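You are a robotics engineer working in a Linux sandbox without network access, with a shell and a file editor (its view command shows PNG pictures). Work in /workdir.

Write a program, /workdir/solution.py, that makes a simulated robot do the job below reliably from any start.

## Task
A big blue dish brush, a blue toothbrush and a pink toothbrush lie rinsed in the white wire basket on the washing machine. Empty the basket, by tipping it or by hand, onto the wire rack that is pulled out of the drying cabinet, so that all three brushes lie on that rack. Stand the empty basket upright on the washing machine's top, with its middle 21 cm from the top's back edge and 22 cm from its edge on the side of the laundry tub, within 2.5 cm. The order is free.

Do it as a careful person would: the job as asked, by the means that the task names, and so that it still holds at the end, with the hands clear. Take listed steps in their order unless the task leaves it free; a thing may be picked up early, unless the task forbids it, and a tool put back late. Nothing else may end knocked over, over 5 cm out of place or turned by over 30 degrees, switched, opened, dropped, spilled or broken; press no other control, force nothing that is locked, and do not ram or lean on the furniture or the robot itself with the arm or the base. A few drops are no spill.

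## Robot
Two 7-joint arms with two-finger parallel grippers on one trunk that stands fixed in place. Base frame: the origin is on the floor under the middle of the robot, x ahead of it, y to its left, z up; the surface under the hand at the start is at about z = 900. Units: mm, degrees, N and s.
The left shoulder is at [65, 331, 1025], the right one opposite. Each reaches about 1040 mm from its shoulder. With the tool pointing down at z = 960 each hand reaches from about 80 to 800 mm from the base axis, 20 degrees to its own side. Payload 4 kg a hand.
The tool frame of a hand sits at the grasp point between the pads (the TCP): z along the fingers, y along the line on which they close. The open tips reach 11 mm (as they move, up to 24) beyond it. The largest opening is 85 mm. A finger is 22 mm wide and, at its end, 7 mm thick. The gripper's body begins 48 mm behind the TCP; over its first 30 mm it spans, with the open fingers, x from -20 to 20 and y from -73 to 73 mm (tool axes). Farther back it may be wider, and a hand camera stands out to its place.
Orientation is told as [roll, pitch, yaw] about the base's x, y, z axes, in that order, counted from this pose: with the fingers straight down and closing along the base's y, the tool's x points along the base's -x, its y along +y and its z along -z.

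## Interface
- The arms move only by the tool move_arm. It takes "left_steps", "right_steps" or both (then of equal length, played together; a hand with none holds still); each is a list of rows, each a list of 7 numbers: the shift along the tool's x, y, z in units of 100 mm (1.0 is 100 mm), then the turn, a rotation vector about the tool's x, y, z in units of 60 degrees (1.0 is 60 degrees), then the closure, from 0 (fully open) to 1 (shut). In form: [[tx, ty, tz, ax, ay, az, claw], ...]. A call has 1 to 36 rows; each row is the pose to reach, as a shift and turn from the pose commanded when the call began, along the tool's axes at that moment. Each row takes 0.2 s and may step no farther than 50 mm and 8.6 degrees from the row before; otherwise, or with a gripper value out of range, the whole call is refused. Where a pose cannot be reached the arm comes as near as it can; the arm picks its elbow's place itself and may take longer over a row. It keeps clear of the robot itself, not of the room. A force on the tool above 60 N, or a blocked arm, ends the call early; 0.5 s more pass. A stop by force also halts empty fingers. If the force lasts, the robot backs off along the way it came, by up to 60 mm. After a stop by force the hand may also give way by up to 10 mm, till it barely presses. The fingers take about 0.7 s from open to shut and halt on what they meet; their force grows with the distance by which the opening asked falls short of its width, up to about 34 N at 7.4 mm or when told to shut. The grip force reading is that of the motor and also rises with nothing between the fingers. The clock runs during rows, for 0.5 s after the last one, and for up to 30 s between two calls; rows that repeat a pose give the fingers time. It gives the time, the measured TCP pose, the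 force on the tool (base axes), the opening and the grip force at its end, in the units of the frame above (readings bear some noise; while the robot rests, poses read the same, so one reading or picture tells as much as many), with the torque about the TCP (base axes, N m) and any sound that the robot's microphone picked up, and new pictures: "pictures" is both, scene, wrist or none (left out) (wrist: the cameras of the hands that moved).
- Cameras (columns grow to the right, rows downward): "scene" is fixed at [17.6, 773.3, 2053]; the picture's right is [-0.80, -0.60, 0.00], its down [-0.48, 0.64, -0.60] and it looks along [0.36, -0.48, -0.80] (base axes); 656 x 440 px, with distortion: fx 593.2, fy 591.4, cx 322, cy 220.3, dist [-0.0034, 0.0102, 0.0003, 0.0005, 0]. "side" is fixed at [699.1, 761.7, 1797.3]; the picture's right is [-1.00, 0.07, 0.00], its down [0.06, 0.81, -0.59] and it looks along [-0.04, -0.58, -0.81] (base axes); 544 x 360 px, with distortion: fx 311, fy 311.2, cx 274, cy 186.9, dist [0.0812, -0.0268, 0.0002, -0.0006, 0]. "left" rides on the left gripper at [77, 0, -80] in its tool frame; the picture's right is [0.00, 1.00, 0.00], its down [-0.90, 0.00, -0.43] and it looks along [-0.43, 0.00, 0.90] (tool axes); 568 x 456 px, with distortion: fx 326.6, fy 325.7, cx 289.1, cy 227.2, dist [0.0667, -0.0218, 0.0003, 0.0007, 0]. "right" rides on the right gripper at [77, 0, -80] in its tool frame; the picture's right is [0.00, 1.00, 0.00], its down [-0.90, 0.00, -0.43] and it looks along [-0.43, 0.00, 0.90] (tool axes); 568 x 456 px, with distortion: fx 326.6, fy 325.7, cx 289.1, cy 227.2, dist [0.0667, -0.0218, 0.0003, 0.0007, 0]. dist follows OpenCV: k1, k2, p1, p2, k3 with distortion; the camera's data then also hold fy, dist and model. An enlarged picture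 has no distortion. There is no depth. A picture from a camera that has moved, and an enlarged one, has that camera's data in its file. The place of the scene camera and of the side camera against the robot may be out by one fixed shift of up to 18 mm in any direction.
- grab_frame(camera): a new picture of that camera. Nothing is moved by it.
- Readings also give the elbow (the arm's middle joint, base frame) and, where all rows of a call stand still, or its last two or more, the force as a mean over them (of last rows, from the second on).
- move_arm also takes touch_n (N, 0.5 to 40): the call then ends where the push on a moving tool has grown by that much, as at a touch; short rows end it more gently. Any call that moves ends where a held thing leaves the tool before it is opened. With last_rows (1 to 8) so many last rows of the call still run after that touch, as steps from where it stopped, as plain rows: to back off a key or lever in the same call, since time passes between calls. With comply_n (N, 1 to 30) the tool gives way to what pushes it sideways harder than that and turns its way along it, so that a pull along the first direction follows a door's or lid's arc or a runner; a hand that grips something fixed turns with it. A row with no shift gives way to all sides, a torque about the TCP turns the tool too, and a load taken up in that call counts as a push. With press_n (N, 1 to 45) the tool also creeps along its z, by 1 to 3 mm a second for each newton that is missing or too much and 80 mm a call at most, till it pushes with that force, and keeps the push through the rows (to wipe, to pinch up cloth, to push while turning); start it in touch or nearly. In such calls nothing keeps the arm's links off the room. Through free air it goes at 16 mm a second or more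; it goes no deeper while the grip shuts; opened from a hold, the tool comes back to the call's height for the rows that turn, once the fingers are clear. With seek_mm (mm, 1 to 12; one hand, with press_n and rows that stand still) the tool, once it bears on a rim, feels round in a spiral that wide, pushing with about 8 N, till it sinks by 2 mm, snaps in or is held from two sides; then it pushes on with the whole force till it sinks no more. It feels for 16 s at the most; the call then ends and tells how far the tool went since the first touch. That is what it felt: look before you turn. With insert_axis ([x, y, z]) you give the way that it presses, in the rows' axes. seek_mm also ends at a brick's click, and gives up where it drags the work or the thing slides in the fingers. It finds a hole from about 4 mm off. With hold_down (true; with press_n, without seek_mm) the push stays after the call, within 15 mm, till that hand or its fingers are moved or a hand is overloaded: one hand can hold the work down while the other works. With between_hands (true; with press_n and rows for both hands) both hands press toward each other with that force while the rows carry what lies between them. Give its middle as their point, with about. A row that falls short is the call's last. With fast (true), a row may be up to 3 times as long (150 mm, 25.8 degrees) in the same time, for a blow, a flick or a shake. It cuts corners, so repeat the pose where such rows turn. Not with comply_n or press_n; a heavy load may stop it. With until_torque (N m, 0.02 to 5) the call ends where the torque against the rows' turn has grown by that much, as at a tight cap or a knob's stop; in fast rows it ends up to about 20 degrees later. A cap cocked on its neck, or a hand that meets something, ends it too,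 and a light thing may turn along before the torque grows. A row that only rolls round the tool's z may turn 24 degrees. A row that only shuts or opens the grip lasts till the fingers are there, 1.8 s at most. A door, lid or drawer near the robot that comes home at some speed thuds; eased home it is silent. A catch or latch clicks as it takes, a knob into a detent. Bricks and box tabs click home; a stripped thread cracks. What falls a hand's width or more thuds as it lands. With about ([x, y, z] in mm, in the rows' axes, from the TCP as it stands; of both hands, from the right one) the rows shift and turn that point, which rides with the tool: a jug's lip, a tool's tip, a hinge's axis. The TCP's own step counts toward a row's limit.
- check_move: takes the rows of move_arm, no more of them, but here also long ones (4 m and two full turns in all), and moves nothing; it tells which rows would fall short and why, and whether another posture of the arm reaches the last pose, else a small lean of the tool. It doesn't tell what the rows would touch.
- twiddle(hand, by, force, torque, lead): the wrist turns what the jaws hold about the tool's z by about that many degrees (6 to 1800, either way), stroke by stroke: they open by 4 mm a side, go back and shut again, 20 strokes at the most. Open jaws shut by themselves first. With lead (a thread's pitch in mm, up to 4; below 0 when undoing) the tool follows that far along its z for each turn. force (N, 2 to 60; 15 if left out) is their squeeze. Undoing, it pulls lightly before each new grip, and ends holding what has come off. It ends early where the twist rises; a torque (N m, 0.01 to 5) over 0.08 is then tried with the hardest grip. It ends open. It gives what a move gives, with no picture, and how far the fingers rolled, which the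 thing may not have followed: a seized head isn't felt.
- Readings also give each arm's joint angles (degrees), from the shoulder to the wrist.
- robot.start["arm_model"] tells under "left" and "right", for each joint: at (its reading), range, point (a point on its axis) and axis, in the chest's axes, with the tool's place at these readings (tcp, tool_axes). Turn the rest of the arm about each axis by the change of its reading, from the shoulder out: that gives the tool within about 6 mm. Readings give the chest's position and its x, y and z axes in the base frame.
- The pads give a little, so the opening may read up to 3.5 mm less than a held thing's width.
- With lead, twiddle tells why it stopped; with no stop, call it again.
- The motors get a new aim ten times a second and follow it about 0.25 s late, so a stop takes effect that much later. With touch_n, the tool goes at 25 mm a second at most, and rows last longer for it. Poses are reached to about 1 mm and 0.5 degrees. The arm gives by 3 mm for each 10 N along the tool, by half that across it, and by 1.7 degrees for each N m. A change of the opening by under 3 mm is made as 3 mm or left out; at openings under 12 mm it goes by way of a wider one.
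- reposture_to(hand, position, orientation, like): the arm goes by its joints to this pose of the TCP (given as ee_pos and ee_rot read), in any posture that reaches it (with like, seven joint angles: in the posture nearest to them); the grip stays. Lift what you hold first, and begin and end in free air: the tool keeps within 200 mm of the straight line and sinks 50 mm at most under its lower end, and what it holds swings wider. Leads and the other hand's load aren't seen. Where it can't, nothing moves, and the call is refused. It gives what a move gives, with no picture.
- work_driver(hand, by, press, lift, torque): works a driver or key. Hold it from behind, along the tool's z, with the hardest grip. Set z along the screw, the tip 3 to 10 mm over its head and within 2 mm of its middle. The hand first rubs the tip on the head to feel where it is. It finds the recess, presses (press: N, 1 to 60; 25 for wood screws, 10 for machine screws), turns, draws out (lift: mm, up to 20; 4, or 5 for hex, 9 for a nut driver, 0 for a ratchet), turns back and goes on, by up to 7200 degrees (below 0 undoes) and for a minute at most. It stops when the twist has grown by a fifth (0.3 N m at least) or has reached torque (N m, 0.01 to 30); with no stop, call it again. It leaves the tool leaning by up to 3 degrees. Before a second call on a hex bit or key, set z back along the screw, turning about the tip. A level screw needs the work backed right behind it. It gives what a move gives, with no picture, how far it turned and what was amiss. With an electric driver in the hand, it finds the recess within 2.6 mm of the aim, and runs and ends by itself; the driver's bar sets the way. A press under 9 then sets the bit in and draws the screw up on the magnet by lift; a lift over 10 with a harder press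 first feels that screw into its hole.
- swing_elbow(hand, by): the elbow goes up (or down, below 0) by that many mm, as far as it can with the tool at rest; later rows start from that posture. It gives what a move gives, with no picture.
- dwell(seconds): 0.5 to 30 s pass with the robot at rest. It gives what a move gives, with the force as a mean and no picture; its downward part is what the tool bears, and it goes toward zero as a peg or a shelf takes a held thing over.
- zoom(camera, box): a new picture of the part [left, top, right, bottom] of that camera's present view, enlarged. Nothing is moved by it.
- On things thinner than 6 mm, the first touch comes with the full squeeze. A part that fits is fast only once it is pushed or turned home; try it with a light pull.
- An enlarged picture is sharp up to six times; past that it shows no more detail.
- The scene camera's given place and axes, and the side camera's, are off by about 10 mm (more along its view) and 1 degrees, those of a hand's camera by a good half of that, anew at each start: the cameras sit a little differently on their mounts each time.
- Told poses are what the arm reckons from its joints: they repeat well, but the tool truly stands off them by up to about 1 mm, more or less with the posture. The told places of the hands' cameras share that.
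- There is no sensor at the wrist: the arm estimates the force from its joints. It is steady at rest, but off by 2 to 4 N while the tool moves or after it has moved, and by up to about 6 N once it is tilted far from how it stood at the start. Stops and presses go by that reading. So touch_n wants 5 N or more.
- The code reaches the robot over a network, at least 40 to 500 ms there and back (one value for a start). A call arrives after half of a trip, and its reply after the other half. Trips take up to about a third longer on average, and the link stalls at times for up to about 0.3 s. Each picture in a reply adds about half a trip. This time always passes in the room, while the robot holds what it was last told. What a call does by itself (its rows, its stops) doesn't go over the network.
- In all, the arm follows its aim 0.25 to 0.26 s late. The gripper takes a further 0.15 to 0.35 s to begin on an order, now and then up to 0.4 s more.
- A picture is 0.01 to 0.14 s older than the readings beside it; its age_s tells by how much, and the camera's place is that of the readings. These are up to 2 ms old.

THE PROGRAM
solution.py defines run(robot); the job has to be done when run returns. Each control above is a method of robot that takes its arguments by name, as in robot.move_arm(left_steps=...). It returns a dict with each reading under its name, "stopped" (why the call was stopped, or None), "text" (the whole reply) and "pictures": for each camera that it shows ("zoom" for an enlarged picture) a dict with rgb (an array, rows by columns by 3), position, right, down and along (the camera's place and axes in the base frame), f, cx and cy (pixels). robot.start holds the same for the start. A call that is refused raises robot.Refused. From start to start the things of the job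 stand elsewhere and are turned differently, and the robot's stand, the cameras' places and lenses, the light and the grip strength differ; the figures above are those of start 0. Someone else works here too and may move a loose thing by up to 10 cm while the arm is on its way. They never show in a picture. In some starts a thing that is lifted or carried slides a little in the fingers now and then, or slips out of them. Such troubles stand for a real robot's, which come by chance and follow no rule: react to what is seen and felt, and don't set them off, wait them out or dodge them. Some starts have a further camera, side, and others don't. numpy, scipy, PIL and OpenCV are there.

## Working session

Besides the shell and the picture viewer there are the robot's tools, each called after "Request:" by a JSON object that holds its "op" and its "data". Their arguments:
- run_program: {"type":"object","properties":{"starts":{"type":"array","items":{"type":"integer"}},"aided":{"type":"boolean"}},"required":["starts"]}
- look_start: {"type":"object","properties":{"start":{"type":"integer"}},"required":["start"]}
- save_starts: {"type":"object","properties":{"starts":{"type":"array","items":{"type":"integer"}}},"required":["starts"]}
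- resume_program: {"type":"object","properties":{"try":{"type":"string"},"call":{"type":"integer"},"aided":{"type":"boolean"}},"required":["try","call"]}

Start 0 reads:
clock: 0.0
left_ee_pos: [354.8, 292.2, 1151.7]
left_ee_rot: [0.0, 0.0, 0.0]
left_ft_force: [0.0, 0.0, 0.0]
left_torque: [0.0, 0.0, 0.0]
left_width: 85.1
left_gripper_force: 0.0
left_joint angles: [80.2, -9.5, 62.3, 90.8, 8.4, 93.6, 162.2]
left_elbow: [57.9, 393.9, 1441.1]
right_ee_pos: [454.9, -66.6, 1129.5]
right_ee_rot: [0.0, 0.0, 0.0]
right_ft_force: [0.0, 0.0, 0.0]
right_torque: [0.0, 0.0, 0.0]
right_width: 85.1
right_gripper_force: 0.2
right_joint angles: [25.0, 23.4, -14.8, 62.3, 5.9, 94.9, 141.9]
right_elbow: [213.0, -264.9, 1411.9]
chest position: [-0.0, 0.0, 1024.9]
chest axes: [[1.0, -0.0002, 0.0], [0.0002, 1.0, 0.0], [0.0, 0.0, 1.0]]
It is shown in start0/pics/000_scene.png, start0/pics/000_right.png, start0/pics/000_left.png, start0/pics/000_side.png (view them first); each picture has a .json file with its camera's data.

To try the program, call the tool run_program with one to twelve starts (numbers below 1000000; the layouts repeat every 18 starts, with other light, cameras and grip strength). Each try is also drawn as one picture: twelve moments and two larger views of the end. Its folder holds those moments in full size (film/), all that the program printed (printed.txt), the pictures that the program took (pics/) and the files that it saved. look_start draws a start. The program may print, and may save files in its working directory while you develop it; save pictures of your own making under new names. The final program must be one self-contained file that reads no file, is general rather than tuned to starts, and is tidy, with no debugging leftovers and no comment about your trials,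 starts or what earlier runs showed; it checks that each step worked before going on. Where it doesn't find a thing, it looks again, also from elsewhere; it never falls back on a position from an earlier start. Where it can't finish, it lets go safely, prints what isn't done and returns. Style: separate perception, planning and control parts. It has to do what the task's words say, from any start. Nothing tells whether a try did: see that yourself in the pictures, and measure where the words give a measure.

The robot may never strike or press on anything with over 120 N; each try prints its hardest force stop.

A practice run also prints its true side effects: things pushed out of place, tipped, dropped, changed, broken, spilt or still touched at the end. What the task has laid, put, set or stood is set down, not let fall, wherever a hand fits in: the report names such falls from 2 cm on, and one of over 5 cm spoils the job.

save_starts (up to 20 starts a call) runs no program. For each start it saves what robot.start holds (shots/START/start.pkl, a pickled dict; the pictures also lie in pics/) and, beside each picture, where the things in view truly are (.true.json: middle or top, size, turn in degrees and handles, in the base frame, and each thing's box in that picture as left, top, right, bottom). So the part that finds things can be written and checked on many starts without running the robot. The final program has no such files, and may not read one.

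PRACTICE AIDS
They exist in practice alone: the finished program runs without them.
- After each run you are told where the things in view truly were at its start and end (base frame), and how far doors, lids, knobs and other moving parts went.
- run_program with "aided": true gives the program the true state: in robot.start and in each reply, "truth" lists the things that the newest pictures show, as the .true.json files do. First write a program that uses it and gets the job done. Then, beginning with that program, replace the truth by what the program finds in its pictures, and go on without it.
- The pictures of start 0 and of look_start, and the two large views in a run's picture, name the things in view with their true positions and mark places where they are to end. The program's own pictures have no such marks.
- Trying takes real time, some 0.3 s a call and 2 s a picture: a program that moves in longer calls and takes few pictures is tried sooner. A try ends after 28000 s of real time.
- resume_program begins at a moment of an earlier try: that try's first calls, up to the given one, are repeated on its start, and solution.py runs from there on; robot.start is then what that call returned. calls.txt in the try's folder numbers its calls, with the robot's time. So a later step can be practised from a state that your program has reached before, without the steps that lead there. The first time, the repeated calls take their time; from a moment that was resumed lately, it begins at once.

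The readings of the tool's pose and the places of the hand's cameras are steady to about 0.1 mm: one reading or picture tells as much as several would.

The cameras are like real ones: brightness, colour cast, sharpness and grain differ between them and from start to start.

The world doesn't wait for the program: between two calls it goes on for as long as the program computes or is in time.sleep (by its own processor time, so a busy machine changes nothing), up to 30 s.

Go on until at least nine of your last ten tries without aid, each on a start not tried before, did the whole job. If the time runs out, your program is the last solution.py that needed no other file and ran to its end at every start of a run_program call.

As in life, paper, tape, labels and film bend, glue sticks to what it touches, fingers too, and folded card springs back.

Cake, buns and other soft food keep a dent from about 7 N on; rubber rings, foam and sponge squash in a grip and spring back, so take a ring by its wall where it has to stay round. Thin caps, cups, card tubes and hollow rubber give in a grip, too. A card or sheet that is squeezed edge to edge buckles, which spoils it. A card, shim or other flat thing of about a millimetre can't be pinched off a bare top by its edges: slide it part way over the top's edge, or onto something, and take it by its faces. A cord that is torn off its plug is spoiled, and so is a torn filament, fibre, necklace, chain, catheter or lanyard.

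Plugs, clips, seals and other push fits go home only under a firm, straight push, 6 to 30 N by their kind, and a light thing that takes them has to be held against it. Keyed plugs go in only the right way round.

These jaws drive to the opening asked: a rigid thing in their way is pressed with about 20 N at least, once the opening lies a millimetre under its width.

```bash
cd /workdir && ls -laR . | head -50 && cat start0/pics/*.json; nproc; free -g; python3 -c "import numpy, scipy, cv2, PIL; print(numpy.__version__, scipy.__version__, cv2.__version__, PIL.__version__)"; python3 --version
```

```text
.:
total 16
drwxr-xr-x  4 agent agent 4096 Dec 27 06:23 .
drwxr-xr-x 22 root  root  4096 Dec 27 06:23 ..
drwxr-xr-x  2 agent agent 4096 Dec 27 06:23 pics
drwxr-xr-x  3 agent agent 4096 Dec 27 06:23 start0

./pics:
total 8
drwxr-xr-x 2 agent agent 4096 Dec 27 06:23 .
drwxr-xr-x 4 agent agent 4096 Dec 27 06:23 ..

./start0:
total 12
drwxr-xr-x 3 agent agent 4096 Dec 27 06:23 .
drwxr-xr-x 4 agent agent 4096 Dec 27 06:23 ..
drwxr-xr-x 2 agent agent 4096 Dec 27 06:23 pics

./start0/pics:
total 1396
drwxr-xr-x 2 agent agent   4096 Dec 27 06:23 .
drwxr-xr-x 3 agent agent   4096 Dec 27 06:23 ..
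-rw-r--r-- 1 agent agent    267 Jan  1  1970 000_left.json
-rw-r--r-- 1 agent agent 308367 Jan  1  1970 000_left.png
-rw-r--r-- 1 agent agent    270 Jan  1  1970 000_right.json
-rw-r--r-- 1 agent agent 350322 Jan  1  1970 000_right.png
-rw-r--r-- 1 agent agent    272 Jan  1  1970 000_scene.json
-rw-r--r-- 1 agent agent 475548 Jan  1  1970 000_scene.png
-rw-r--r-- 1 agent agent    274 Jan  1  1970 000_side.json
-rw-r--r-- 1 agent agent 258945 Jan  1  1970 000_side.png
{"position": [278.0, 293.8, 1232.0], "right": [0.0, 1.0, -0.0018], "down": [0.903, 0.0008, 0.4296], "along": [0.4296, -0.0017, -0.903], "f": 326.6, "cx": 289.1, "cy": 227.2, "fy": 325.7, "dist": [0.0667, -0.0218, 0.0003, 0.0007, 0], "model": "radial", "age_s": 0.098}{"position": [377.3, -66.5, 1210.5], "right": [0.001, 1.0, -0.0011], "down": [0.903, -0.0005, 0.4296], "along": [0.4296, -0.0014, -0.903], "f": 326.6, "cx": 289.1, "cy": 227.2, "fy": 325.7, "dist": [0.0667, -0.0218, 0.0003, 0.0007, 0], "model": "radial", "age_s": 0.077}{"position": [17.6, 773.3, 2053.0], "right": [-0.801, -0.5986, 0.0], "down": [-0.4775, 0.6389, -0.6031], "along": [0.361, -0.4831, -0.7977], "f": 593.2, "cx": 322.0, "cy": 220.3, "fy": 591.4, "dist": [-0.0034, 0.0102, 0.0003, 0.0005, 0], "model": "radial", "age_s": 0.092}{"position": [699.1, 761.7, 1797.3], "right": [-0.9972, 0.0747, 0.0], "down": [0.0605, 0.8076, -0.5867], "along": [-0.0439, -0.585, -0.8098], "f": 311.0, "cx": 274.0, "cy": 186.9, "fy": 311.2, "dist": [0.0812, -0.0268, 0.0002, -0.0006, 0], "model": "radial", "age_s": 0.072}2
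               total        used        free      shared  buff/cache   available
Mem:               3           0           3           0           0           3
Swap:              0           0           0
2.3.5 1.16.1 4.12.0 12.3.0
Python 3.13.15
```

View /workdir/start0/pics/000_scene.png

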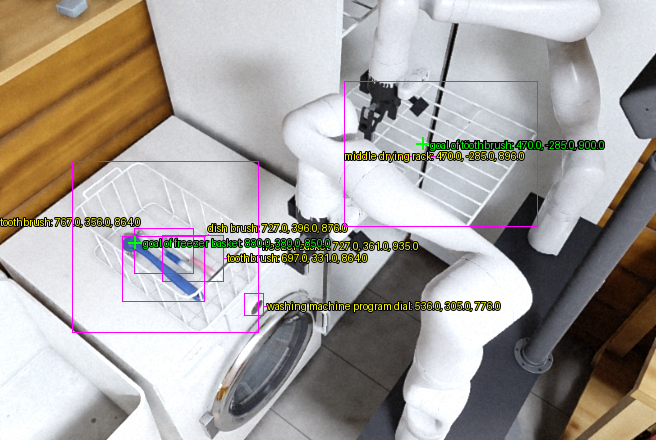

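View /workdir/start0/pics/000_right.png

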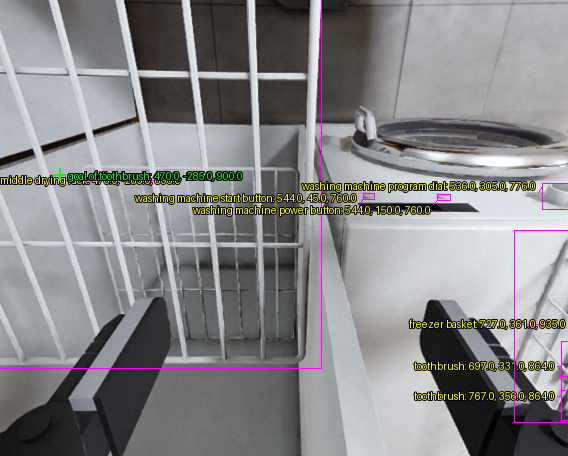

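View /workdir/start0/pics/000_left.png

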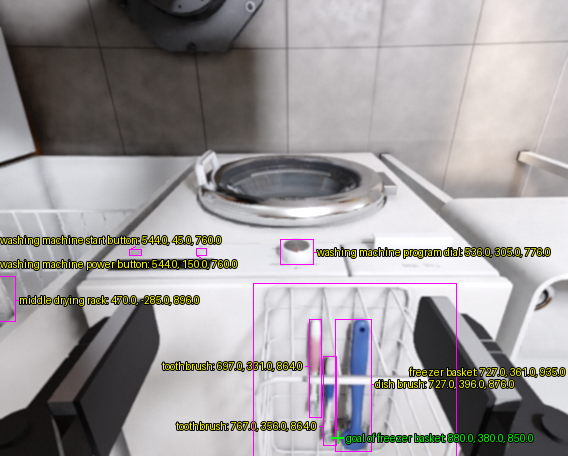

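View /workdir/start0/pics/000_side.png

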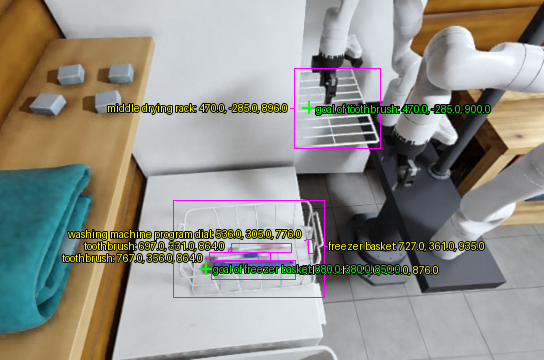

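Request:
{"op": "save_starts", "data": {"starts": [0,1,2,3,4,5,6,7,8,9,10,11,12,13,14,15,16,17]}}

```text
shots/0: start.pkl, pics/000_scene.true.json, pics/000_right.true.json, pics/000_left.true.json, pics/000_side.true.json
shots/1: start.pkl, pics/000_scene.true.json, pics/000_right.true.json, pics/000_left.true.json, pics/000_side.true.json
shots/2: start.pkl, pics/000_scene.true.json, pics/000_right.true.json, pics/000_left.true.json, pics/000_side.true.json
shots/3: start.pkl, pics/000_scene.true.json, pics/000_right.true.json, pics/000_left.true.json, pics/000_side.true.json
shots/4: start.pkl, pics/000_scene.true.json, pics/000_right.true.json, pics/000_left.true.json, pics/000_side.true.json
shots/5: start.pkl, pics/000_scene.true.json, pics/000_right.true.json, pics/000_left.true.json, pics/000_side.true.json
shots/6: start.pkl, pics/000_scene.true.json, pics/000_right.true.json, pics/000_left.true.json, pics/000_side.true.json
shots/7: start.pkl, pics/000_scene.true.json, pics/000_right.true.json, pics/000_left.true.json, pics/000_side.true.json
shots/8: start.pkl, pics/000_scene.true.json, pics/000_right.true.json, pics/000_left.true.json, pics/000_side.true.json
shots/9: start.pkl, pics/000_scene.true.json, pics/000_right.true.json, pics/000_left.true.json, pics/000_side.true.json
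shots/10: start.pkl, pics/000_scene.true.json, pics/000_right.true.json, pics/000_left.true.json, pics/000_side.true.json
shots/11: start.pkl, pics/000_scene.true.json, pics/000_right.true.json, pics/000_left.true.json, pics/000_side.true.json
shots/12: start.pkl, pics/000_scene.true.json, pics/000_right.true.json, pics/000_left.true.json, pics/000_side.true.json
shots/13: start.pkl, pics/000_scene.true.json, pics/000_right.true.json, pics/000_left.true.json, pics/000_side.true.json
shots/14: start.pkl, pics/000_scene.true.json, pics/000_right.true.json, pics/000_left.true.json, pics/000_side.true.json
shots/15: start.pkl, pics/000_scene.true.json, pics/000_right.true.json, pics/000_left.true.json, pics/000_side.true.json
shots/16: start.pkl, pics/000_scene.true.json, pics/000_right.true.json, pics/000_left.true.json, pics/000_side.true.json
shots/17: start.pkl, pics/000_scene.true.json, pics/000_right.true.json, pics/000_left.true.json, pics/000_side.true.json
```

```bash
cd /workdir && cat shots/0/pics/000_scene.true.json; echo; cat shots/0/pics/000_left.true.json; echo; python3 -c "
import pickle
d=pickle.load(open('shots/0/start.pkl','rb'))
for k,v in d.items():
    if k=='pictures':
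        for c,p in v.items(): print(c,{a:(b if a!='rgb' else b.shape) for a,b in p.items()})
    else: print(k,repr(v))
"; ls shots/*/pics | head -40
```

```text
{"time_s": 0.0, "things": [{"name": "dish brush", "centre": [727.0, 396.0, 876.0], "size": [250.0, 50.0, 39.0], "yaw": 0.0, "tilt": 0, "foot_top_z": [856.0, 895.0], "handles": [[662.0, 395.0, 869.0]], "box": [122, 236, 204, 301]}, {"name": "top of the middle drying rack", "top": [470.0, -285.0, 900.0], "size": [440.0, 460.0], "yaw": -90.0}, {"name": "toothbrush", "centre": [697.0, 331.0, 864.0], "size": [190.0, 15.0, 17.0], "yaw": 0.0, "tilt": 0, "foot_top_z": [856.0, 873.0], "handles": [[659.0, 331.0, 860.0]], "box": [162, 235, 223, 281]}, {"name": "toothbrush", "centre": [767.0, 356.0, 864.0], "size": [190.0, 15.0, 17.0], "yaw": 0.0, "tilt": 0, "foot_top_z": [856.0, 873.0], "handles": [[729.0, 356.0, 860.0]], "box": [134, 228, 193, 273]}, {"name": "freezer basket", "centre": [727.0, 361.0, 935.0], "size": [206.0, 392.0, 170.0], "yaw": -90.0, "tilt": 0, "foot_top_z": [850.0, 1020.0], "box": [72, 161, 258, 332]}, {"name": "washing machine top", "top": [825.0, 300.0, 850.0], "size": [580.0, 530.0], "yaw": -90.0}, {"name": "middle drying rack", "centre": [470.0, -285.0, 896.0], "handles": [[220.0, -305.0, 897.0]], "moves": "slides", "axis": [-1.0, 0.0, 0.0], "now": 360.0, "shut_open": [0.0, 360.0], "box": [344, 81, 537, 226]}, {"name": "washing machine start button", "centre": [544.0, 45.0, 760.0], "handles": [[542.0, 45.0, 760.0]], "moves": "slides", "axis": [1.0, 0.0, 0.0], "now": -0.0, "shut_open": [0.0, 2.0]}, {"name": "washing machine program dial", "centre": [536.0, 305.0, 776.0], "handles": [[534.0, 305.0, 776.0]], "moves": "turns", "axis": [1.0, 0.0, 0.0], "pivot": [546.0, 305.0, 776.0], "now": 0.0, "shut_open":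 [0.0, 315.0], "box": [244, 293, 263, 315]}, {"name": "washing machine power button", "centre": [544.0, 150.0, 760.0], "handles": [[542.0, 150.0, 760.0]], "moves": "slides", "axis": [1.0, 0.0, 0.0], "now": -0.0, "shut_open": [0.0, 2.0]}]}
{"time_s": 0.0, "things": [{"name": "dish brush", "centre": [727.0, 396.0, 876.0], "size": [250.0, 50.0, 39.0], "yaw": 0.0, "tilt": 0, "foot_top_z": [856.0, 895.0], "handles": [[662.0, 395.0, 869.0]], "box": [335, 319, 371, 451]}, {"name": "top of the middle drying rack", "top": [470.0, -285.0, 900.0], "size": [440.0, 460.0], "yaw": -90.0}, {"name": "toothbrush", "centre": [697.0, 331.0, 864.0], "size": [190.0, 15.0, 17.0], "yaw": 0.0, "tilt": 0, "foot_top_z": [856.0, 873.0], "handles": [[659.0, 331.0, 860.0]], "box": [309, 319, 321, 417]}, {"name": "toothbrush", "centre": [767.0, 356.0, 864.0], "size": [190.0, 15.0, 17.0], "yaw": 0.0, "tilt": 0, "foot_top_z": [856.0, 873.0], "handles": [[729.0, 356.0, 860.0]], "box": [323, 356, 336, 445]}, {"name": "freezer basket", "centre": [727.0, 361.0, 935.0], "size": [206.0, 392.0, 170.0], "yaw": -90.0, "tilt": 0, "foot_top_z": [850.0, 1020.0], "box": [253, 283, 456, 460]}, {"name": "washing machine top", "top": [825.0, 300.0, 850.0], "size": [580.0, 530.0], "yaw": -90.0}, {"name": "middle drying rack", "centre": [470.0, -285.0, 896.0], "handles": [[220.0, -305.0, 897.0]], "moves": "slides", "axis": [-1.0, 0.0, 0.0], "now": 360.0, "shut_open": [0.0, 360.0], "box": [-3, 276, 15, 321]}, {"name": "washing machine start button", "centre": [544.0, 45.0, 760.0], "handles": [[542.0, 45.0, 760.0]], "moves": "slides", "axis": [1.0, 0.0, 0.0], "now": -0.0, "shut_open": [0.0, 2.0], "box": [129, 249, 141, 255]}, {"name": "washing machine program dial", "centre": [536.0, 305.0, 776.0], "handles": [[534.0, 305.0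, 776.0]], "moves": "turns", "axis": [1.0, 0.0, 0.0], "pivot": [546.0, 305.0, 776.0], "now": 0.0, "shut_open": [0.0, 315.0], "box": [280, 239, 313, 264]}, {"name": "washing machine power button", "centre": [544.0, 150.0, 760.0], "handles": [[542.0, 150.0, 760.0]], "moves": "slides", "axis": [1.0, 0.0, 0.0], "now": -0.0, "shut_open": [0.0, 2.0], "box": [196, 248, 206, 255]}]}
stopped None
text 'clock: 0.0\nleft_ee_pos: [354.8, 292.2, 1151.7]\nleft_ee_rot: [0.0, 0.0, 0.0]\nleft_ft_force: [0.0, 0.0, 0.0]\nleft_torque: [0.0, 0.0, 0.0]\nleft_width: 85.1\nleft_gripper_force: 0.0\nleft_joint angles: [80.2, -9.5, 62.3, 90.8, 8.4, 93.6, 162.2]\nleft_elbow: [57.9, 393.9, 1441.1]\nright_ee_pos: [454.9, -66.6, 1129.5]\nright_ee_rot: [0.0, 0.0, 0.0]\nright_ft_force: [0.0, 0.0, 0.0]\nright_torque: [0.0, 0.0, 0.0]\nright_width: 85.1\nright_gripper_force: 0.2\nright_joint angles: [25.0, 23.4, -14.8, 62.3, 5.9, 94.9, 141.9]\nright_elbow: [213.0, -264.9, 1411.9]\nchest position: [-0.0, 0.0, 1024.9]\nchest axes: [[1.0, -0.0002, 0.0], [0.0002, 1.0, 0.0], [0.0, 0.0, 1.0]]'
clock 0.0
left_ee_pos [354.8, 292.2, 1151.7]
left_ee_rot [0.0, 0.0, 0.0]
left_ft_force [0.0, 0.0, 0.0]
left_torque [0.0, 0.0, 0.0]
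left_width 85.1
left_gripper_force 0.0
left_joint angles [80.2, -9.5, 62.3, 90.8, 8.4, 93.6, 162.2]
left_elbow [57.9, 393.9, 1441.1]
right_ee_pos [454.9, -66.6, 1129.5]
right_ee_rot [0.0, 0.0, 0.0]
right_ft_force [0.0, 0.0, 0.0]
right_torque [0.0, 0.0, 0.0]
right_width 85.1
right_gripper_force 0.2
right_joint angles [25.0, 23.4, -14.8, 62.3, 5.9, 94.9, 141.9]
right_elbow [213.0, -264.9, 1411.9]
chest position [-0.0, 0.0, 1024.9]
chest axes [[1.0, -0.0002, 0.0], [0.0002, 1.0, 0.0], [0.0, 0.0, 1.0]]
scene {'position': array([  17.6,  773.3, 2053. ]), 'right': array([-0.801 , -0.5986,  0.    ]), 'down': array([-0.4775,  0.6389, -0.6031]), 'along': array([ 0.361 , -0.4831, -0.7977]), 'f': 593.2, 'cx': 322.0, 'cy': 220.3, 'fy': 591.4, 'dist': array([-0.0034,  0.0102,  0.0003,  0.0005,  0.    ]), 'model': 'radial', 'age_s': 0.092, 'rgb': (440, 656, 3)}
right {'position': array([ 377.3,  -66.5, 1210.5]), 'right': array([ 0.001 ,  1.    , -0.0011]), 'down': array([ 9.030e-01, -5.000e-04,  4.296e-01]), 'along': array([ 0.4296, -0.0014, -0.903 ]), 'f': 326.6, 'cx': 289.1, 'cy': 227.2, 'fy': 325.7, 'dist': array([ 0.0667, -0.0218,  0.0003,  0.0007,  0.    ]), 'model': 'radial', 'age_s': 0.077, 'rgb': (456, 568, 3)}
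left {'position': array([ 278. ,  293.8, 1232. ]), 'right': array([ 0.    ,  1.    , -0.0018]), 'down': array([9.030e-01, 8.000e-04, 4.296e-01]), 'along': array([ 0.4296, -0.0017, -0.903 ]), 'f': 326.6, 'cx': 289.1, 'cy': 227.2, 'fy': 325.7, 'dist': array([ 0.0667, -0.0218,  0.0003,  0.0007,  0.    ]), 'model': 'radial', 'age_s': 0.098, 'rgb': (456, 568, 3)}
side {'position': array([ 699.1,  761.7, 1797.3]), 'right': array([-0.9972,  0.0747,  0.    ]), 'down': array([ 0.0605,  0.8076, -0.5867]), 'along': array([-0.0439, -0.585 , -0.8098]), 'f': 311.0, 'cx': 274.0, 'cy': 186.9, 'fy': 311.2, 'dist': array([ 0.0812, -0.0268,  0.0002, -0.0006,  0.    ]), 'model': 'radial', 'age_s': 0.072, 'rgb': (360, 544, 3)}
arm_model {'left': {'at': [80.24, -9.47, 62.34, 90.81, 8.36, 93.59, 162.24], 'range': [[-175.0, 175.0], [-126.0, 126.0], [-175.0, 175.0], [2.0, 145.0], [-175.0, 175.0], [-117.0, 117.0], [-175.0, 175.0]], 'point': [[60.0, 330.0, -128.4], [65.3, 330.9, 0.0], [65.7, 366.1, 207.5], [57.9, 394.2, 416.0], [254.1, 325.0, 429.9], [354.8, 292.6, 436.5], [354.6, 292.4, 269.1]], 'axis': [[0.0, 0.0, -1.0], [0.9855, 0.1695, 0.0], [-0.0279, 0.1621, 0.9864], [0.3095, 0.9397, -0.1457], [0.9508, -0.3035, 0.0624], [0.3041, 0.9527, -0.0005], [-0.0003, -0.0004, -1.0]], 'slides': [False, False, False, False, False, False, False], 'tcp': [354.6, 292.3, 127.0], 'tool_axes': [[-1.0, -0.001, 0.0003], [-0.001, 1.0, -0.0004], [-0.0003, -0.0004, -1.0]]}, 'right': {'at': [24.99, 23.43, -14.81, 62.33, 5.86, 94.91, 141.86], 'range': [[-175.0, 175.0], [-126.0, 126.0], [-175.0, 175.0], [2.0, 145.0], [-175.0, 175.0], [-117.0, 117.0], [-175.0, 175.0]], 'point': [[60.0, -330.0, -128.4], [62.3, -334.9, 0.0], [140.8, -305.3, 193.0], [212.7, -265.0, 386.7], [372.1, -131.8, 405.2], [455.0, -66.5, 414.3], [454.9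, -66.4, 246.8]], 'axis': [[0.0, 0.0, 1.0], [-0.4225, 0.9064, 0.0], [-0.3605, -0.168, -0.9175], [-0.6211, 0.7771, 0.1017], [-0.7837, -0.6152, -0.0856], [-0.6174, 0.7866, 0.0], [0.0, 0.0, 1.0]], 'slides': [False, False, False, False, False, False, False], 'tcp': [454.9, -66.4, 104.8], 'tool_axes': [[-1.0, 0.0001, 0.0], [0.0001, 1.0, 0.0], [0.0, 0.0, -1.0]]}}
shots/0/pics:
000_left.json
000_left.png
000_left.true.json
000_right.json
000_right.png
000_right.true.json
000_scene.json
000_scene.png
000_scene.true.json
000_side.json
000_side.png
000_side.true.json

shots/1/pics:
000_left.json
000_left.png
000_left.true.json
000_right.json
000_right.png
000_right.true.json
000_scene.json
000_scene.png
000_scene.true.json
000_side.json
000_side.png
000_side.true.json

shots/10/pics:
000_left.json
000_left.png
000_left.true.json
000_right.json
000_right.png
000_right.true.json
000_scene.json
000_scene.png
000_scene.true.json
000_side.json
000_side.png
```

```bash
cd /workdir && cat > dump.py <<'E'
import pickle, json, sys, numpy as np, glob
for s in map(int,sys.argv[1:]):
    d=pickle.load(open(f'shots/{s}/start.pkl','rb'))
    T={}
    for f in glob.glob(f'shots/{s}/pics/*.true.json'):
        for t in json.load(open(f))['things']:
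            T[(t['name'],tuple(t.get('centre',t.get('top'))))]=t
    print('==',s,list(d['pictures']), 'L',d['left_ee_pos'],d['left_ee_rot'],'R',d['right_ee_pos'],d['right_ee_rot'],'chest',d['chest position'], 'scene',d['pictures']['scene']['position'])
    for k in sorted(T):
        t=T[k]
        if 'button' in k[0] or 'dial' in k[0]: continue
        print('   ',k[0],k[1],t.get('size'),t.get('yaw'),t.get('tilt'),t.get('handles'),t.get('now'))
E
python3 dump.py $(seq 0 17)
```

```text
== 0 ['scene', 'right', 'left', 'side'] L [354.8, 292.2, 1151.7] [0.0, 0.0, 0.0] R [454.9, -66.6, 1129.5] [0.0, 0.0, 0.0] chest [-0.0, 0.0, 1024.9] scene [  17.6  773.3 2053. ]
    dish brush (727.0, 396.0, 876.0) [250.0, 50.0, 39.0] 0.0 0 [[662.0, 395.0, 869.0]] None
    freezer basket (727.0, 361.0, 935.0) [206.0, 392.0, 170.0] -90.0 0 None None
    middle drying rack (470.0, -285.0, 896.0) None None None [[220.0, -305.0, 897.0]] 360.0
    toothbrush (697.0, 331.0, 864.0) [190.0, 15.0, 17.0] 0.0 0 [[659.0, 331.0, 860.0]] None
    toothbrush (767.0, 356.0, 864.0) [190.0, 15.0, 17.0] 0.0 0 [[729.0, 356.0, 860.0]] None
    top of the middle drying rack (470.0, -285.0, 900.0) [440.0, 460.0] -90.0 None None None
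    washing machine top (825.0, 300.0, 850.0) [580.0, 530.0] -90.0 None None None
== 1 ['scene', 'right', 'left', 'side'] L [403.9, 363.9, 1139.9] [0.0, -0.1, 0.0] R [372.7, -50.9, 1175.9] [0.1, 0.0, -0.1] chest [-0.1, 0.0, 1024.8] scene [ 726.1  743.3 1783.1]
    dish brush (658.0, 289.0, 876.0) [250.0, 50.0, 39.0] 0.0 0 [[593.0, 288.0, 869.0]] None
    freezer basket (658.0, 254.0, 935.0) [206.0, 392.0, 170.0] -90.0 0 None None
    middle drying rack (420.0, -285.0, 896.0) None None None [[170.0, -305.0, 897.0]] 360.0
    toothbrush (628.0, 224.0, 864.0) [190.0, 15.0, 17.0] 0.0 0 [[590.0, 224.0, 860.0]] None
    toothbrush (698.0, 249.0, 864.0) [190.0, 15.0, 17.0] 0.0 0 [[660.0, 249.0, 860.0]] None
    top of the middle drying rack (420.0, -285.0, 900.0) [440.0, 460.0] -90.0 None None None
    washing machine soap drawer (577.0, 485.0, 770.0) None None None [[472.0, 490.0, 751.0]] 0.0
    washing machine top (775.0, 300.0, 850.0) [580.0, 530.0] -90.0 None None None
== 2 ['scene', 'right', 'left', 'side'] L [359.1, 286.9, 1194.6] [0.0, 0.0, -0.1] R [364.0, -93.3, 1183.1] [0.1, 0.0, 0.1] chest [-0.1, -0.1, 1024.8] scene [ 148.7  700.1 1676. ]
    dish brush (673.0, 237.0, 876.0) [250.0, 50.0, 39.0] 0.0 0 [[608.0, 236.0, 869.0]] None
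    freezer basket (673.0, 202.0, 935.0) [206.0, 392.0, 170.0] -90.0 0 None None
    middle drying rack (420.0, -285.0, 896.0) None None None [[170.0, -305.0, 897.0]] 360.0
    toothbrush (643.0, 172.0, 864.0) [190.0, 15.0, 17.0] 0.0 0 [[605.0, 172.0, 860.0]] None
    toothbrush (713.0, 197.0, 864.0) [190.0, 15.0, 17.0] 0.0 0 [[675.0, 197.0, 860.0]] None
    top of the middle drying rack (420.0, -285.0, 900.0) [440.0, 460.0] -90.0 None None None
    washing machine top (775.0, 300.0, 850.0) [580.0, 530.0] -90.0 None None None
== 3 ['scene', 'right', 'left', 'side'] L [408.1, 210.8, 1107.0] [0.0, 0.1, 0.0] R [362.0, -101.7, 1156.4] [0.0, 0.0, 0.0] chest [0.0, -0.0, 1024.7] scene [-264.9  799.1 1704.6]
    dish brush (688.0, 208.0, 876.0) [250.0, 50.0, 39.0] 0.0 0 [[623.0, 207.0, 869.0]] None
    freezer basket (688.0, 173.0, 935.0) [206.0, 392.0, 170.0] -90.0 0 None None
    middle drying rack (420.0, -335.0, 896.0) None None None [[170.0, -355.0, 897.0]] 360.0
    toothbrush (658.0, 143.0, 864.0) [190.0, 15.0, 17.0] 0.0 0 [[620.0, 143.0, 860.0]] None
    toothbrush (728.0, 168.0, 864.0) [190.0, 15.0, 17.0] 0.0 0 [[690.0, 168.0, 860.0]] None
    top of the middle drying rack (420.0, -335.0, 900.0) [440.0, 460.0] -90.0 None None None
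    washing machine soap drawer (577.0, 435.0, 770.0) None None None [[472.0, 440.0, 751.0]] 0.0
    washing machine top (775.0, 250.0, 850.0) [580.0, 530.0] -90.0 None None None
== 4 ['scene', 'right', 'left', 'side'] L [393.7, 237.8, 1159.5] [0.0, 0.0, 0.0] R [368.0, -79.9, 1108.0] [-0.1, 0.0, -0.1] chest [-0.2, -0.0, 1024.9] scene [ 587.8  698.5 1767.9]
    dish brush (715.0, 254.0, 876.0) [250.0, 50.0, 39.0] 0.0 0 [[650.0, 253.0, 869.0]] None
    freezer basket (715.0, 219.0, 935.0) [206.0, 392.0, 170.0] -90.0 0 None None
    middle drying rack (420.0, -335.0, 896.0) None None None [[170.0, -355.0, 897.0]] 360.0
    toothbrush (685.0, 189.0, 864.0) [190.0, 15.0, 17.0] 0.0 0 [[647.0, 189.0, 860.0]] None
    toothbrush (755.0, 214.0, 864.0) [190.0, 15.0, 17.0] 0.0 0 [[717.0, 214.0, 860.0]] None
    top of the middle drying rack (420.0, -335.0, 900.0) [440.0, 460.0] -90.0 None None None
    washing machine top (775.0, 250.0, 850.0) [580.0, 530.0] -90.0 None None None
== 5 ['scene', 'right', 'left', 'side'] L [407.7, 212.7, 1148.8] [0.0, 0.0, 0.0] R [364.0, -95.2, 1165.2] [0.0, 0.0, 0.0] chest [-0.1, -0.1, 1025.0] scene [ 558.9  688.2 1806.5]
    dish brush (718.0, 203.0, 876.0) [250.0, 50.0, 39.0] 0.0 0 [[653.0, 202.0, 869.0]] None
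    freezer basket (718.0, 168.0, 935.0) [206.0, 392.0, 170.0] -90.0 0 None None
    middle drying rack (470.0, -285.0, 896.0) None None None [[220.0, -305.0, 897.0]] 360.0
    toothbrush (688.0, 138.0, 864.0) [190.0, 15.0, 17.0] 0.0 0 [[650.0, 138.0, 860.0]] None
    toothbrush (758.0, 163.0, 864.0) [190.0, 15.0, 17.0] 0.0 0 [[720.0, 163.0, 860.0]] None
    top of the middle drying rack (470.0, -285.0, 900.0) [440.0, 460.0] -90.0 None None None
    washing machine top (825.0, 300.0, 850.0) [580.0, 530.0] -90.0 None None None
== 6 ['scene', 'right', 'left', 'side'] L [359.2, 287.5, 1167.6] [-0.1, 0.0, 0.1] R [374.9, -34.8, 1078.2] [0.0, 0.0, 0.0] chest [-0.1, -0.0, 1024.9] scene [ 726.5  745.4 1804.2]
    dish brush (713.0, 388.0, 876.0) [250.0, 50.0, 39.0] 0.0 0 [[648.0, 387.0, 869.0]] None
    freezer basket (713.0, 353.0, 935.0) [206.0, 392.0, 170.0] -90.0 0 None None
    middle drying rack (420.0, -285.0, 896.0) None None None [[170.0, -305.0, 897.0]] 360.0
    toothbrush (683.0, 323.0, 864.0) [190.0, 15.0, 17.0] 0.0 0 [[645.0, 323.0, 860.0]] None
    toothbrush (753.0, 348.0, 864.0) [190.0, 15.0, 17.0] 0.0 0 [[715.0, 348.0, 860.0]] None
    top of the middle drying rack (420.0, -285.0, 900.0) [440.0, 460.0] -90.0 None None None
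    washing machine top (775.0, 300.0, 850.0) [580.0, 530.0] -90.0 None None None
== 7 ['scene', 'right', 'left', 'side'] L [437.7, 413.6, 1121.3] [0.0, 0.0, 0.0] R [374.7, -34.7, 1111.6] [0.0, 0.0, -0.1] chest [-0.1, 0.0, 1024.8] scene [-196.6  759.  1993.8]
    dish brush (762.0, 422.0, 876.0) [250.0, 50.0, 39.0] 0.0 0 [[697.0, 421.0, 869.0]] None
    freezer basket (762.0, 387.0, 935.0) [206.0, 392.0, 170.0] -90.0 0 None None
    middle drying rack (420.0, -235.0, 896.0) None None None [[170.0, -255.0, 897.0]] 360.0
    toothbrush (732.0, 357.0, 864.0) [190.0, 15.0, 17.0] 0.0 0 [[694.0, 357.0, 860.0]] None
    toothbrush (802.0, 382.0, 864.0) [190.0, 15.0, 17.0] 0.0 0 [[764.0, 382.0, 860.0]] None
    top of the middle drying rack (420.0, -235.0, 900.0) [440.0, 460.0] -90.0 None None None
    washing machine soap drawer (577.0, 535.0, 770.0) None None None [[472.0, 540.0, 751.0]] 0.0
    washing machine top (775.0, 350.0, 850.0) [580.0, 530.0] -90.0 None None None
== 8 ['scene', 'right', 'left', 'side'] L [480.1, 403.3, 1110.5] [0.0, 0.0, 0.0] R [376.2, -3.4, 1076.1] [0.0, 0.0, 0.0] chest [-0.1, -0.1, 1025.0] scene [ 548.3  862.1 1728. ]
    dish brush (761.0, 309.0, 876.0) [250.0, 50.0, 39.0] 0.0 0 [[696.0, 308.0, 869.0]] None
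    freezer basket (761.0, 274.0, 935.0) [206.0, 392.0, 170.0] -90.0 0 None None
    middle drying rack (420.0, -235.0, 896.0) None None None [[170.0, -255.0, 897.0]] 360.0
    toothbrush (731.0, 244.0, 864.0) [190.0, 15.0, 17.0] 0.0 0 [[693.0, 244.0, 860.0]] None
    toothbrush (801.0, 269.0, 864.0) [190.0, 15.0, 17.0] 0.0 0 [[763.0, 269.0, 860.0]] None
    top of the middle drying rack (420.0, -235.0, 900.0) [440.0, 460.0] -90.0 None None None
    washing machine soap drawer (577.0, 536.0, 770.0) None None None [[472.0, 540.0, 751.0]] 0.0
    washing machine top (775.0, 350.0, 850.0) [580.0, 530.0] -90.0 None None None
== 9 ['scene', 'right', 'left', 'side'] L [448.4, 438.0, 1134.8] [0.0, 0.0, 0.0] R [373.9, -44.5, 1150.8] [0.0, 0.0, 0.0] chest [0.0, 0.1, 1024.8] scene [ 602.3  695.7 1872.9]
    dish brush (652.0, 261.0, 876.0) [250.0, 50.0, 39.0] 0.0 0 [[587.0, 260.0, 869.0]] None
    freezer basket (652.0, 226.0, 935.0) [206.0, 392.0, 170.0] -90.0 0 None None
    middle drying rack (420.0, -235.0, 896.0) None None None [[170.0, -255.0, 897.0]] 360.0
    toothbrush (622.0, 196.0, 864.0) [190.0, 15.0, 17.0] 0.0 0 [[584.0, 196.0, 860.0]] None
    toothbrush (692.0, 221.0, 864.0) [190.0, 15.0, 17.0] 0.0 0 [[654.0, 221.0, 860.0]] None
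    top of the middle drying rack (420.0, -235.0, 900.0) [440.0, 460.0] -90.0 None None None
    washing machine soap drawer (577.0, 536.0, 770.0) None None None [[472.0, 540.0, 751.0]] 0.0
    washing machine top (775.0, 350.0, 850.0) [580.0, 530.0] -90.0 None None None
== 10 ['scene', 'right', 'left', 'side'] L [398.9, 228.9, 1146.9] [0.0, -0.1, -0.1] R [362.3, -104.6, 1142.8] [0.0, -0.1, -0.2] chest [-0.2, -0.1, 1024.7] scene [ 650.7  732.2 1820.7]
    dish brush (739.0, 200.0, 876.0) [250.0, 50.0, 39.0] 0.0 0 [[674.0, 199.0, 869.0]] None
    freezer basket (739.0, 165.0, 935.0) [206.0, 392.0, 170.0] -90.0 0 None None
    middle drying rack (420.0, -235.0, 896.0) None None None [[170.0, -255.0, 897.0]] 360.0
    toothbrush (709.0, 135.0, 864.0) [190.0, 15.0, 17.0] 0.0 0 [[671.0, 135.0, 860.0]] None
    toothbrush (779.0, 160.0, 864.0) [190.0, 15.0, 17.0] 0.0 0 [[741.0, 160.0, 860.0]] None
    top of the middle drying rack (420.0, -235.0, 900.0) [440.0, 460.0] -90.0 None None None
    washing machine top (775.0, 350.0, 850.0) [580.0, 530.0] -90.0 None None None
== 11 ['scene', 'right', 'left', 'side'] L [458.1, 395.3, 1136.3] [0.0, -0.1, -0.1] R [451.5, -86.6, 1078.4] [0.0, 0.0, 0.0] chest [-0.1, -0.1, 1024.9] scene [ 374.8  825.5 1667.8]
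    dish brush (652.0, 270.0, 876.0) [250.0, 50.0, 39.0] 0.0 0 [[587.0, 269.0, 869.0]] None
    freezer basket (652.0, 235.0, 935.0) [206.0, 392.0, 170.0] -90.0 0 None None
    middle drying rack (420.0, -285.0, 896.0) None None None [[170.0, -305.0, 897.0]] 360.0
    toothbrush (622.0, 205.0, 864.0) [190.0, 15.0, 17.0] 0.0 0 [[584.0, 205.0, 860.0]] None
    toothbrush (692.0, 230.0, 864.0) [190.0, 15.0, 17.0] 0.0 0 [[654.0, 230.0, 860.0]] None
    top drying rack (780.0, -285.0, 1296.0) None None None [[530.0, -305.0, 1297.0]] 0.0
    top of the middle drying rack (420.0, -285.0, 900.0) [440.0, 460.0] -90.0 None None None
    washing machine soap drawer (577.0, 485.0, 770.0) None None None [[472.0, 490.0, 751.0]] 0.0
    washing machine top (775.0, 300.0, 850.0) [580.0, 530.0] -90.0 None None None
== 12 ['scene', 'right', 'left', 'side'] L [449.8, 401.8, 1134.1] [0.0, -0.1, 0.0] R [455.6, -61.6, 1116.0] [0.0, 0.0, 0.0] chest [0.1, 0.2, 1024.9] scene [ 322.3  755.8 1749.9]
    dish brush (674.0, 345.0, 876.0) [250.0, 50.0, 39.0] 0.0 0 [[609.0, 344.0, 869.0]] None
    freezer basket (674.0, 310.0, 935.0) [206.0, 392.0, 170.0] -90.0 0 None None
    middle drying rack (420.0, -285.0, 896.0) None None None [[170.0, -305.0, 897.0]] 360.0
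    toothbrush (644.0, 280.0, 864.0) [190.0, 15.0, 17.0] 0.0 0 [[606.0, 280.0, 860.0]] None
    toothbrush (714.0, 305.0, 864.0) [190.0, 15.0, 17.0] 0.0 0 [[676.0, 305.0, 860.0]] None
    top drying rack (780.0, -285.0, 1296.0) None None None [[530.0, -305.0, 1297.0]] 0.0
    top of the middle drying rack (420.0, -285.0, 900.0) [440.0, 460.0] -90.0 None None None
    washing machine soap drawer (577.0, 486.0, 770.0) None None None [[472.0, 490.0, 751.0]] 0.0
    washing machine top (775.0, 300.0, 850.0) [580.0, 530.0] -90.0 None None None
== 13 ['scene', 'right', 'left', 'side'] L [422.7, 459.2, 1117.2] [0.0, -0.1, -0.1] R [375.6, -17.8, 1078.1] [-0.1, 0.0, -0.1] chest [0.0, -0.1, 1024.7] scene [ 739.4  933.  1672.2]
    dish brush (651.0, 412.0, 876.0) [250.0, 50.0, 39.0] 0.0 0 [[586.0, 411.0, 869.0]] None
    freezer basket (651.0, 377.0, 935.0) [206.0, 392.0, 170.0] -90.0 0 None None
    middle drying rack (420.0, -235.0, 896.0) None None None [[170.0, -255.0, 897.0]] 360.0
    toothbrush (621.0, 347.0, 864.0) [190.0, 15.0, 17.0] 0.0 0 [[583.0, 347.0, 860.0]] None
    toothbrush (691.0, 372.0, 864.0) [190.0, 15.0, 17.0] 0.0 0 [[653.0, 372.0, 860.0]] None
    top of the middle drying rack (420.0, -235.0, 900.0) [440.0, 460.0] -90.0 None None None
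    washing machine soap drawer (577.0, 536.0, 770.0) None None None [[472.0, 540.0, 751.0]] 0.0
    washing machine top (775.0, 350.0, 850.0) [580.0, 530.0] -90.0 None None None
== 14 ['scene', 'right', 'left', 'side'] L [406.6, 477.3, 1111.6] [0.0, 0.0, 0.0] R [375.7, -23.4, 1078.0] [0.1, 0.0, -0.1] chest [0.0, -0.1, 1024.8] scene [ 632.   802.5 1767.1]
    dish brush (743.0, 432.0, 876.0) [250.0, 50.0, 39.0] 0.0 0 [[678.0, 431.0, 869.0]] None
    freezer basket (743.0, 397.0, 935.0) [206.0, 392.0, 170.0] -90.0 0 None None
    middle drying rack (470.0, -285.0, 896.0) None None None [[220.0, -305.0, 897.0]] 360.0
    toothbrush (713.0, 367.0, 864.0) [190.0, 15.0, 17.0] 0.0 0 [[675.0, 367.0, 860.0]] None
    toothbrush (783.0, 392.0, 864.0) [190.0, 15.0, 17.0] 0.0 0 [[745.0, 392.0, 860.0]] None
    top of the middle drying rack (470.0, -285.0, 900.0) [440.0, 460.0] -90.0 None None None
    washing machine soap drawer (627.0, 485.0, 770.0) None None None [[522.0, 490.0, 751.0]] 0.0
    washing machine top (825.0, 300.0, 850.0) [580.0, 530.0] -90.0 None None None
== 15 ['scene', 'right', 'left', 'side'] L [393.5, 375.7, 1149.8] [0.0, -0.1, 0.1] R [375.9, 10.0, 1077.6] [0.0, 0.0, 0.0] chest [0.2, 0.1, 1024.9] scene [ 729.5  886.  1704.4]
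    dish brush (698.0, 339.0, 876.0) [250.0, 50.0, 39.0] 0.0 0 [[633.0, 338.0, 869.0]] None
    freezer basket (698.0, 304.0, 935.0) [206.0, 392.0, 170.0] -90.0 0 None None
    middle drying rack (420.0, -235.0, 896.0) None None None [[170.0, -255.0, 897.0]] 360.0
    toothbrush (668.0, 274.0, 864.0) [190.0, 15.0, 17.0] 0.0 0 [[630.0, 274.0, 860.0]] None
    toothbrush (738.0, 299.0, 864.0) [190.0, 15.0, 17.0] 0.0 0 [[700.0, 299.0, 860.0]] None
    top of the middle drying rack (420.0, -235.0, 900.0) [440.0, 460.0] -90.0 None None None
    washing machine top (775.0, 350.0, 850.0) [580.0, 530.0] -90.0 None None None
== 16 ['scene', 'right', 'left', 'side'] L [324.9, 189.9, 1194.2] [0.0, -0.1, 0.0] R [363.9, -95.7, 1168.9] [0.0, 0.0, 0.0] chest [-0.1, 0.1, 1024.8] scene [ 388.4  642.2 1854.4]
    dish brush (701.0, 220.0, 876.0) [250.0, 50.0, 39.0] 0.0 0 [[636.0, 219.0, 869.0]] None
    freezer basket (701.0, 185.0, 935.0) [206.0, 392.0, 170.0] -90.0 0 None None
    middle drying rack (470.0, -235.0, 896.0) None None None [[220.0, -255.0, 897.0]] 360.0
    toothbrush (671.0, 155.0, 864.0) [190.0, 15.0, 17.0] 0.0 0 [[633.0, 155.0, 860.0]] None
    toothbrush (741.0, 180.0, 864.0) [190.0, 15.0, 17.0] 0.0 0 [[703.0, 180.0, 860.0]] None
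    top of the middle drying rack (470.0, -235.0, 900.0) [440.0, 460.0] -90.0 None None None
    washing machine top (825.0, 350.0, 850.0) [580.0, 530.0] -90.0 None None None
== 17 ['scene', 'right', 'left', 'side'] L [317.7, 332.1, 1200.4] [0.1, 0.1, 0.0] R [376.1, 14.2, 1078.1] [0.0, 0.0, 0.0] chest [-0.1, -0.1, 1025.0] scene [ 612.   829.  1791.8]
    dish brush (673.0, 376.0, 876.0) [250.0, 50.0, 39.0] 0.0 0 [[608.0, 375.0, 869.0]] None
    freezer basket (673.0, 341.0, 935.0) [206.0, 392.0, 170.0] -90.0 0 None None
    middle drying rack (420.0, -235.0, 896.0) None None None [[170.0, -255.0, 897.0]] 360.0
    toothbrush (643.0, 311.0, 864.0) [190.0, 15.0, 17.0] 0.0 0 [[605.0, 311.0, 860.0]] None
    toothbrush (713.0, 336.0, 864.0) [190.0, 15.0, 17.0] 0.0 0 [[675.0, 336.0, 860.0]] None
    top of the middle drying rack (420.0, -235.0, 900.0) [440.0, 460.0] -90.0 None None None
    washing machine top (775.0, 350.0, 850.0) [580.0, 530.0] -90.0 None None None
```

```bash
cd /workdir && cat > mont.py <<'E'
import cv2, numpy as np, sys
def mont(files, out, cols, size=None):
    ims=[cv2.imread(f) if isinstance(f,str) else f for f in files]
    h=max(i.shape[0] for i in ims); w=max(i.shape[1] for i in ims)
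    rows=(len(ims)+cols-1)//cols
    M=np.zeros((rows*h,cols*w,3),np.uint8)
    for k,i in enumerate(ims):
        M[k//cols*h:k//cols*h+i.shape[0],k%cols*w:k%cols*w+i.shape[1]]=i
    if size: M=cv2.resize(M,None,fx=size,fy=size,interpolation=cv2.INTER_AREA)
    cv2.imwrite(out,M)
if __name__=='__main__':
    mont(sys.argv[4:],sys.argv[1],int(sys.argv[2]),float(sys.argv[3]))
E
mkdir -p v; python3 mont.py v/a.png 3 1 shots/{0..8}/pics/000_scene.png; python3 mont.py v/b.png 3 1 shots/{9..17}/pics/000_scene.png
```

```text
(no output)
```

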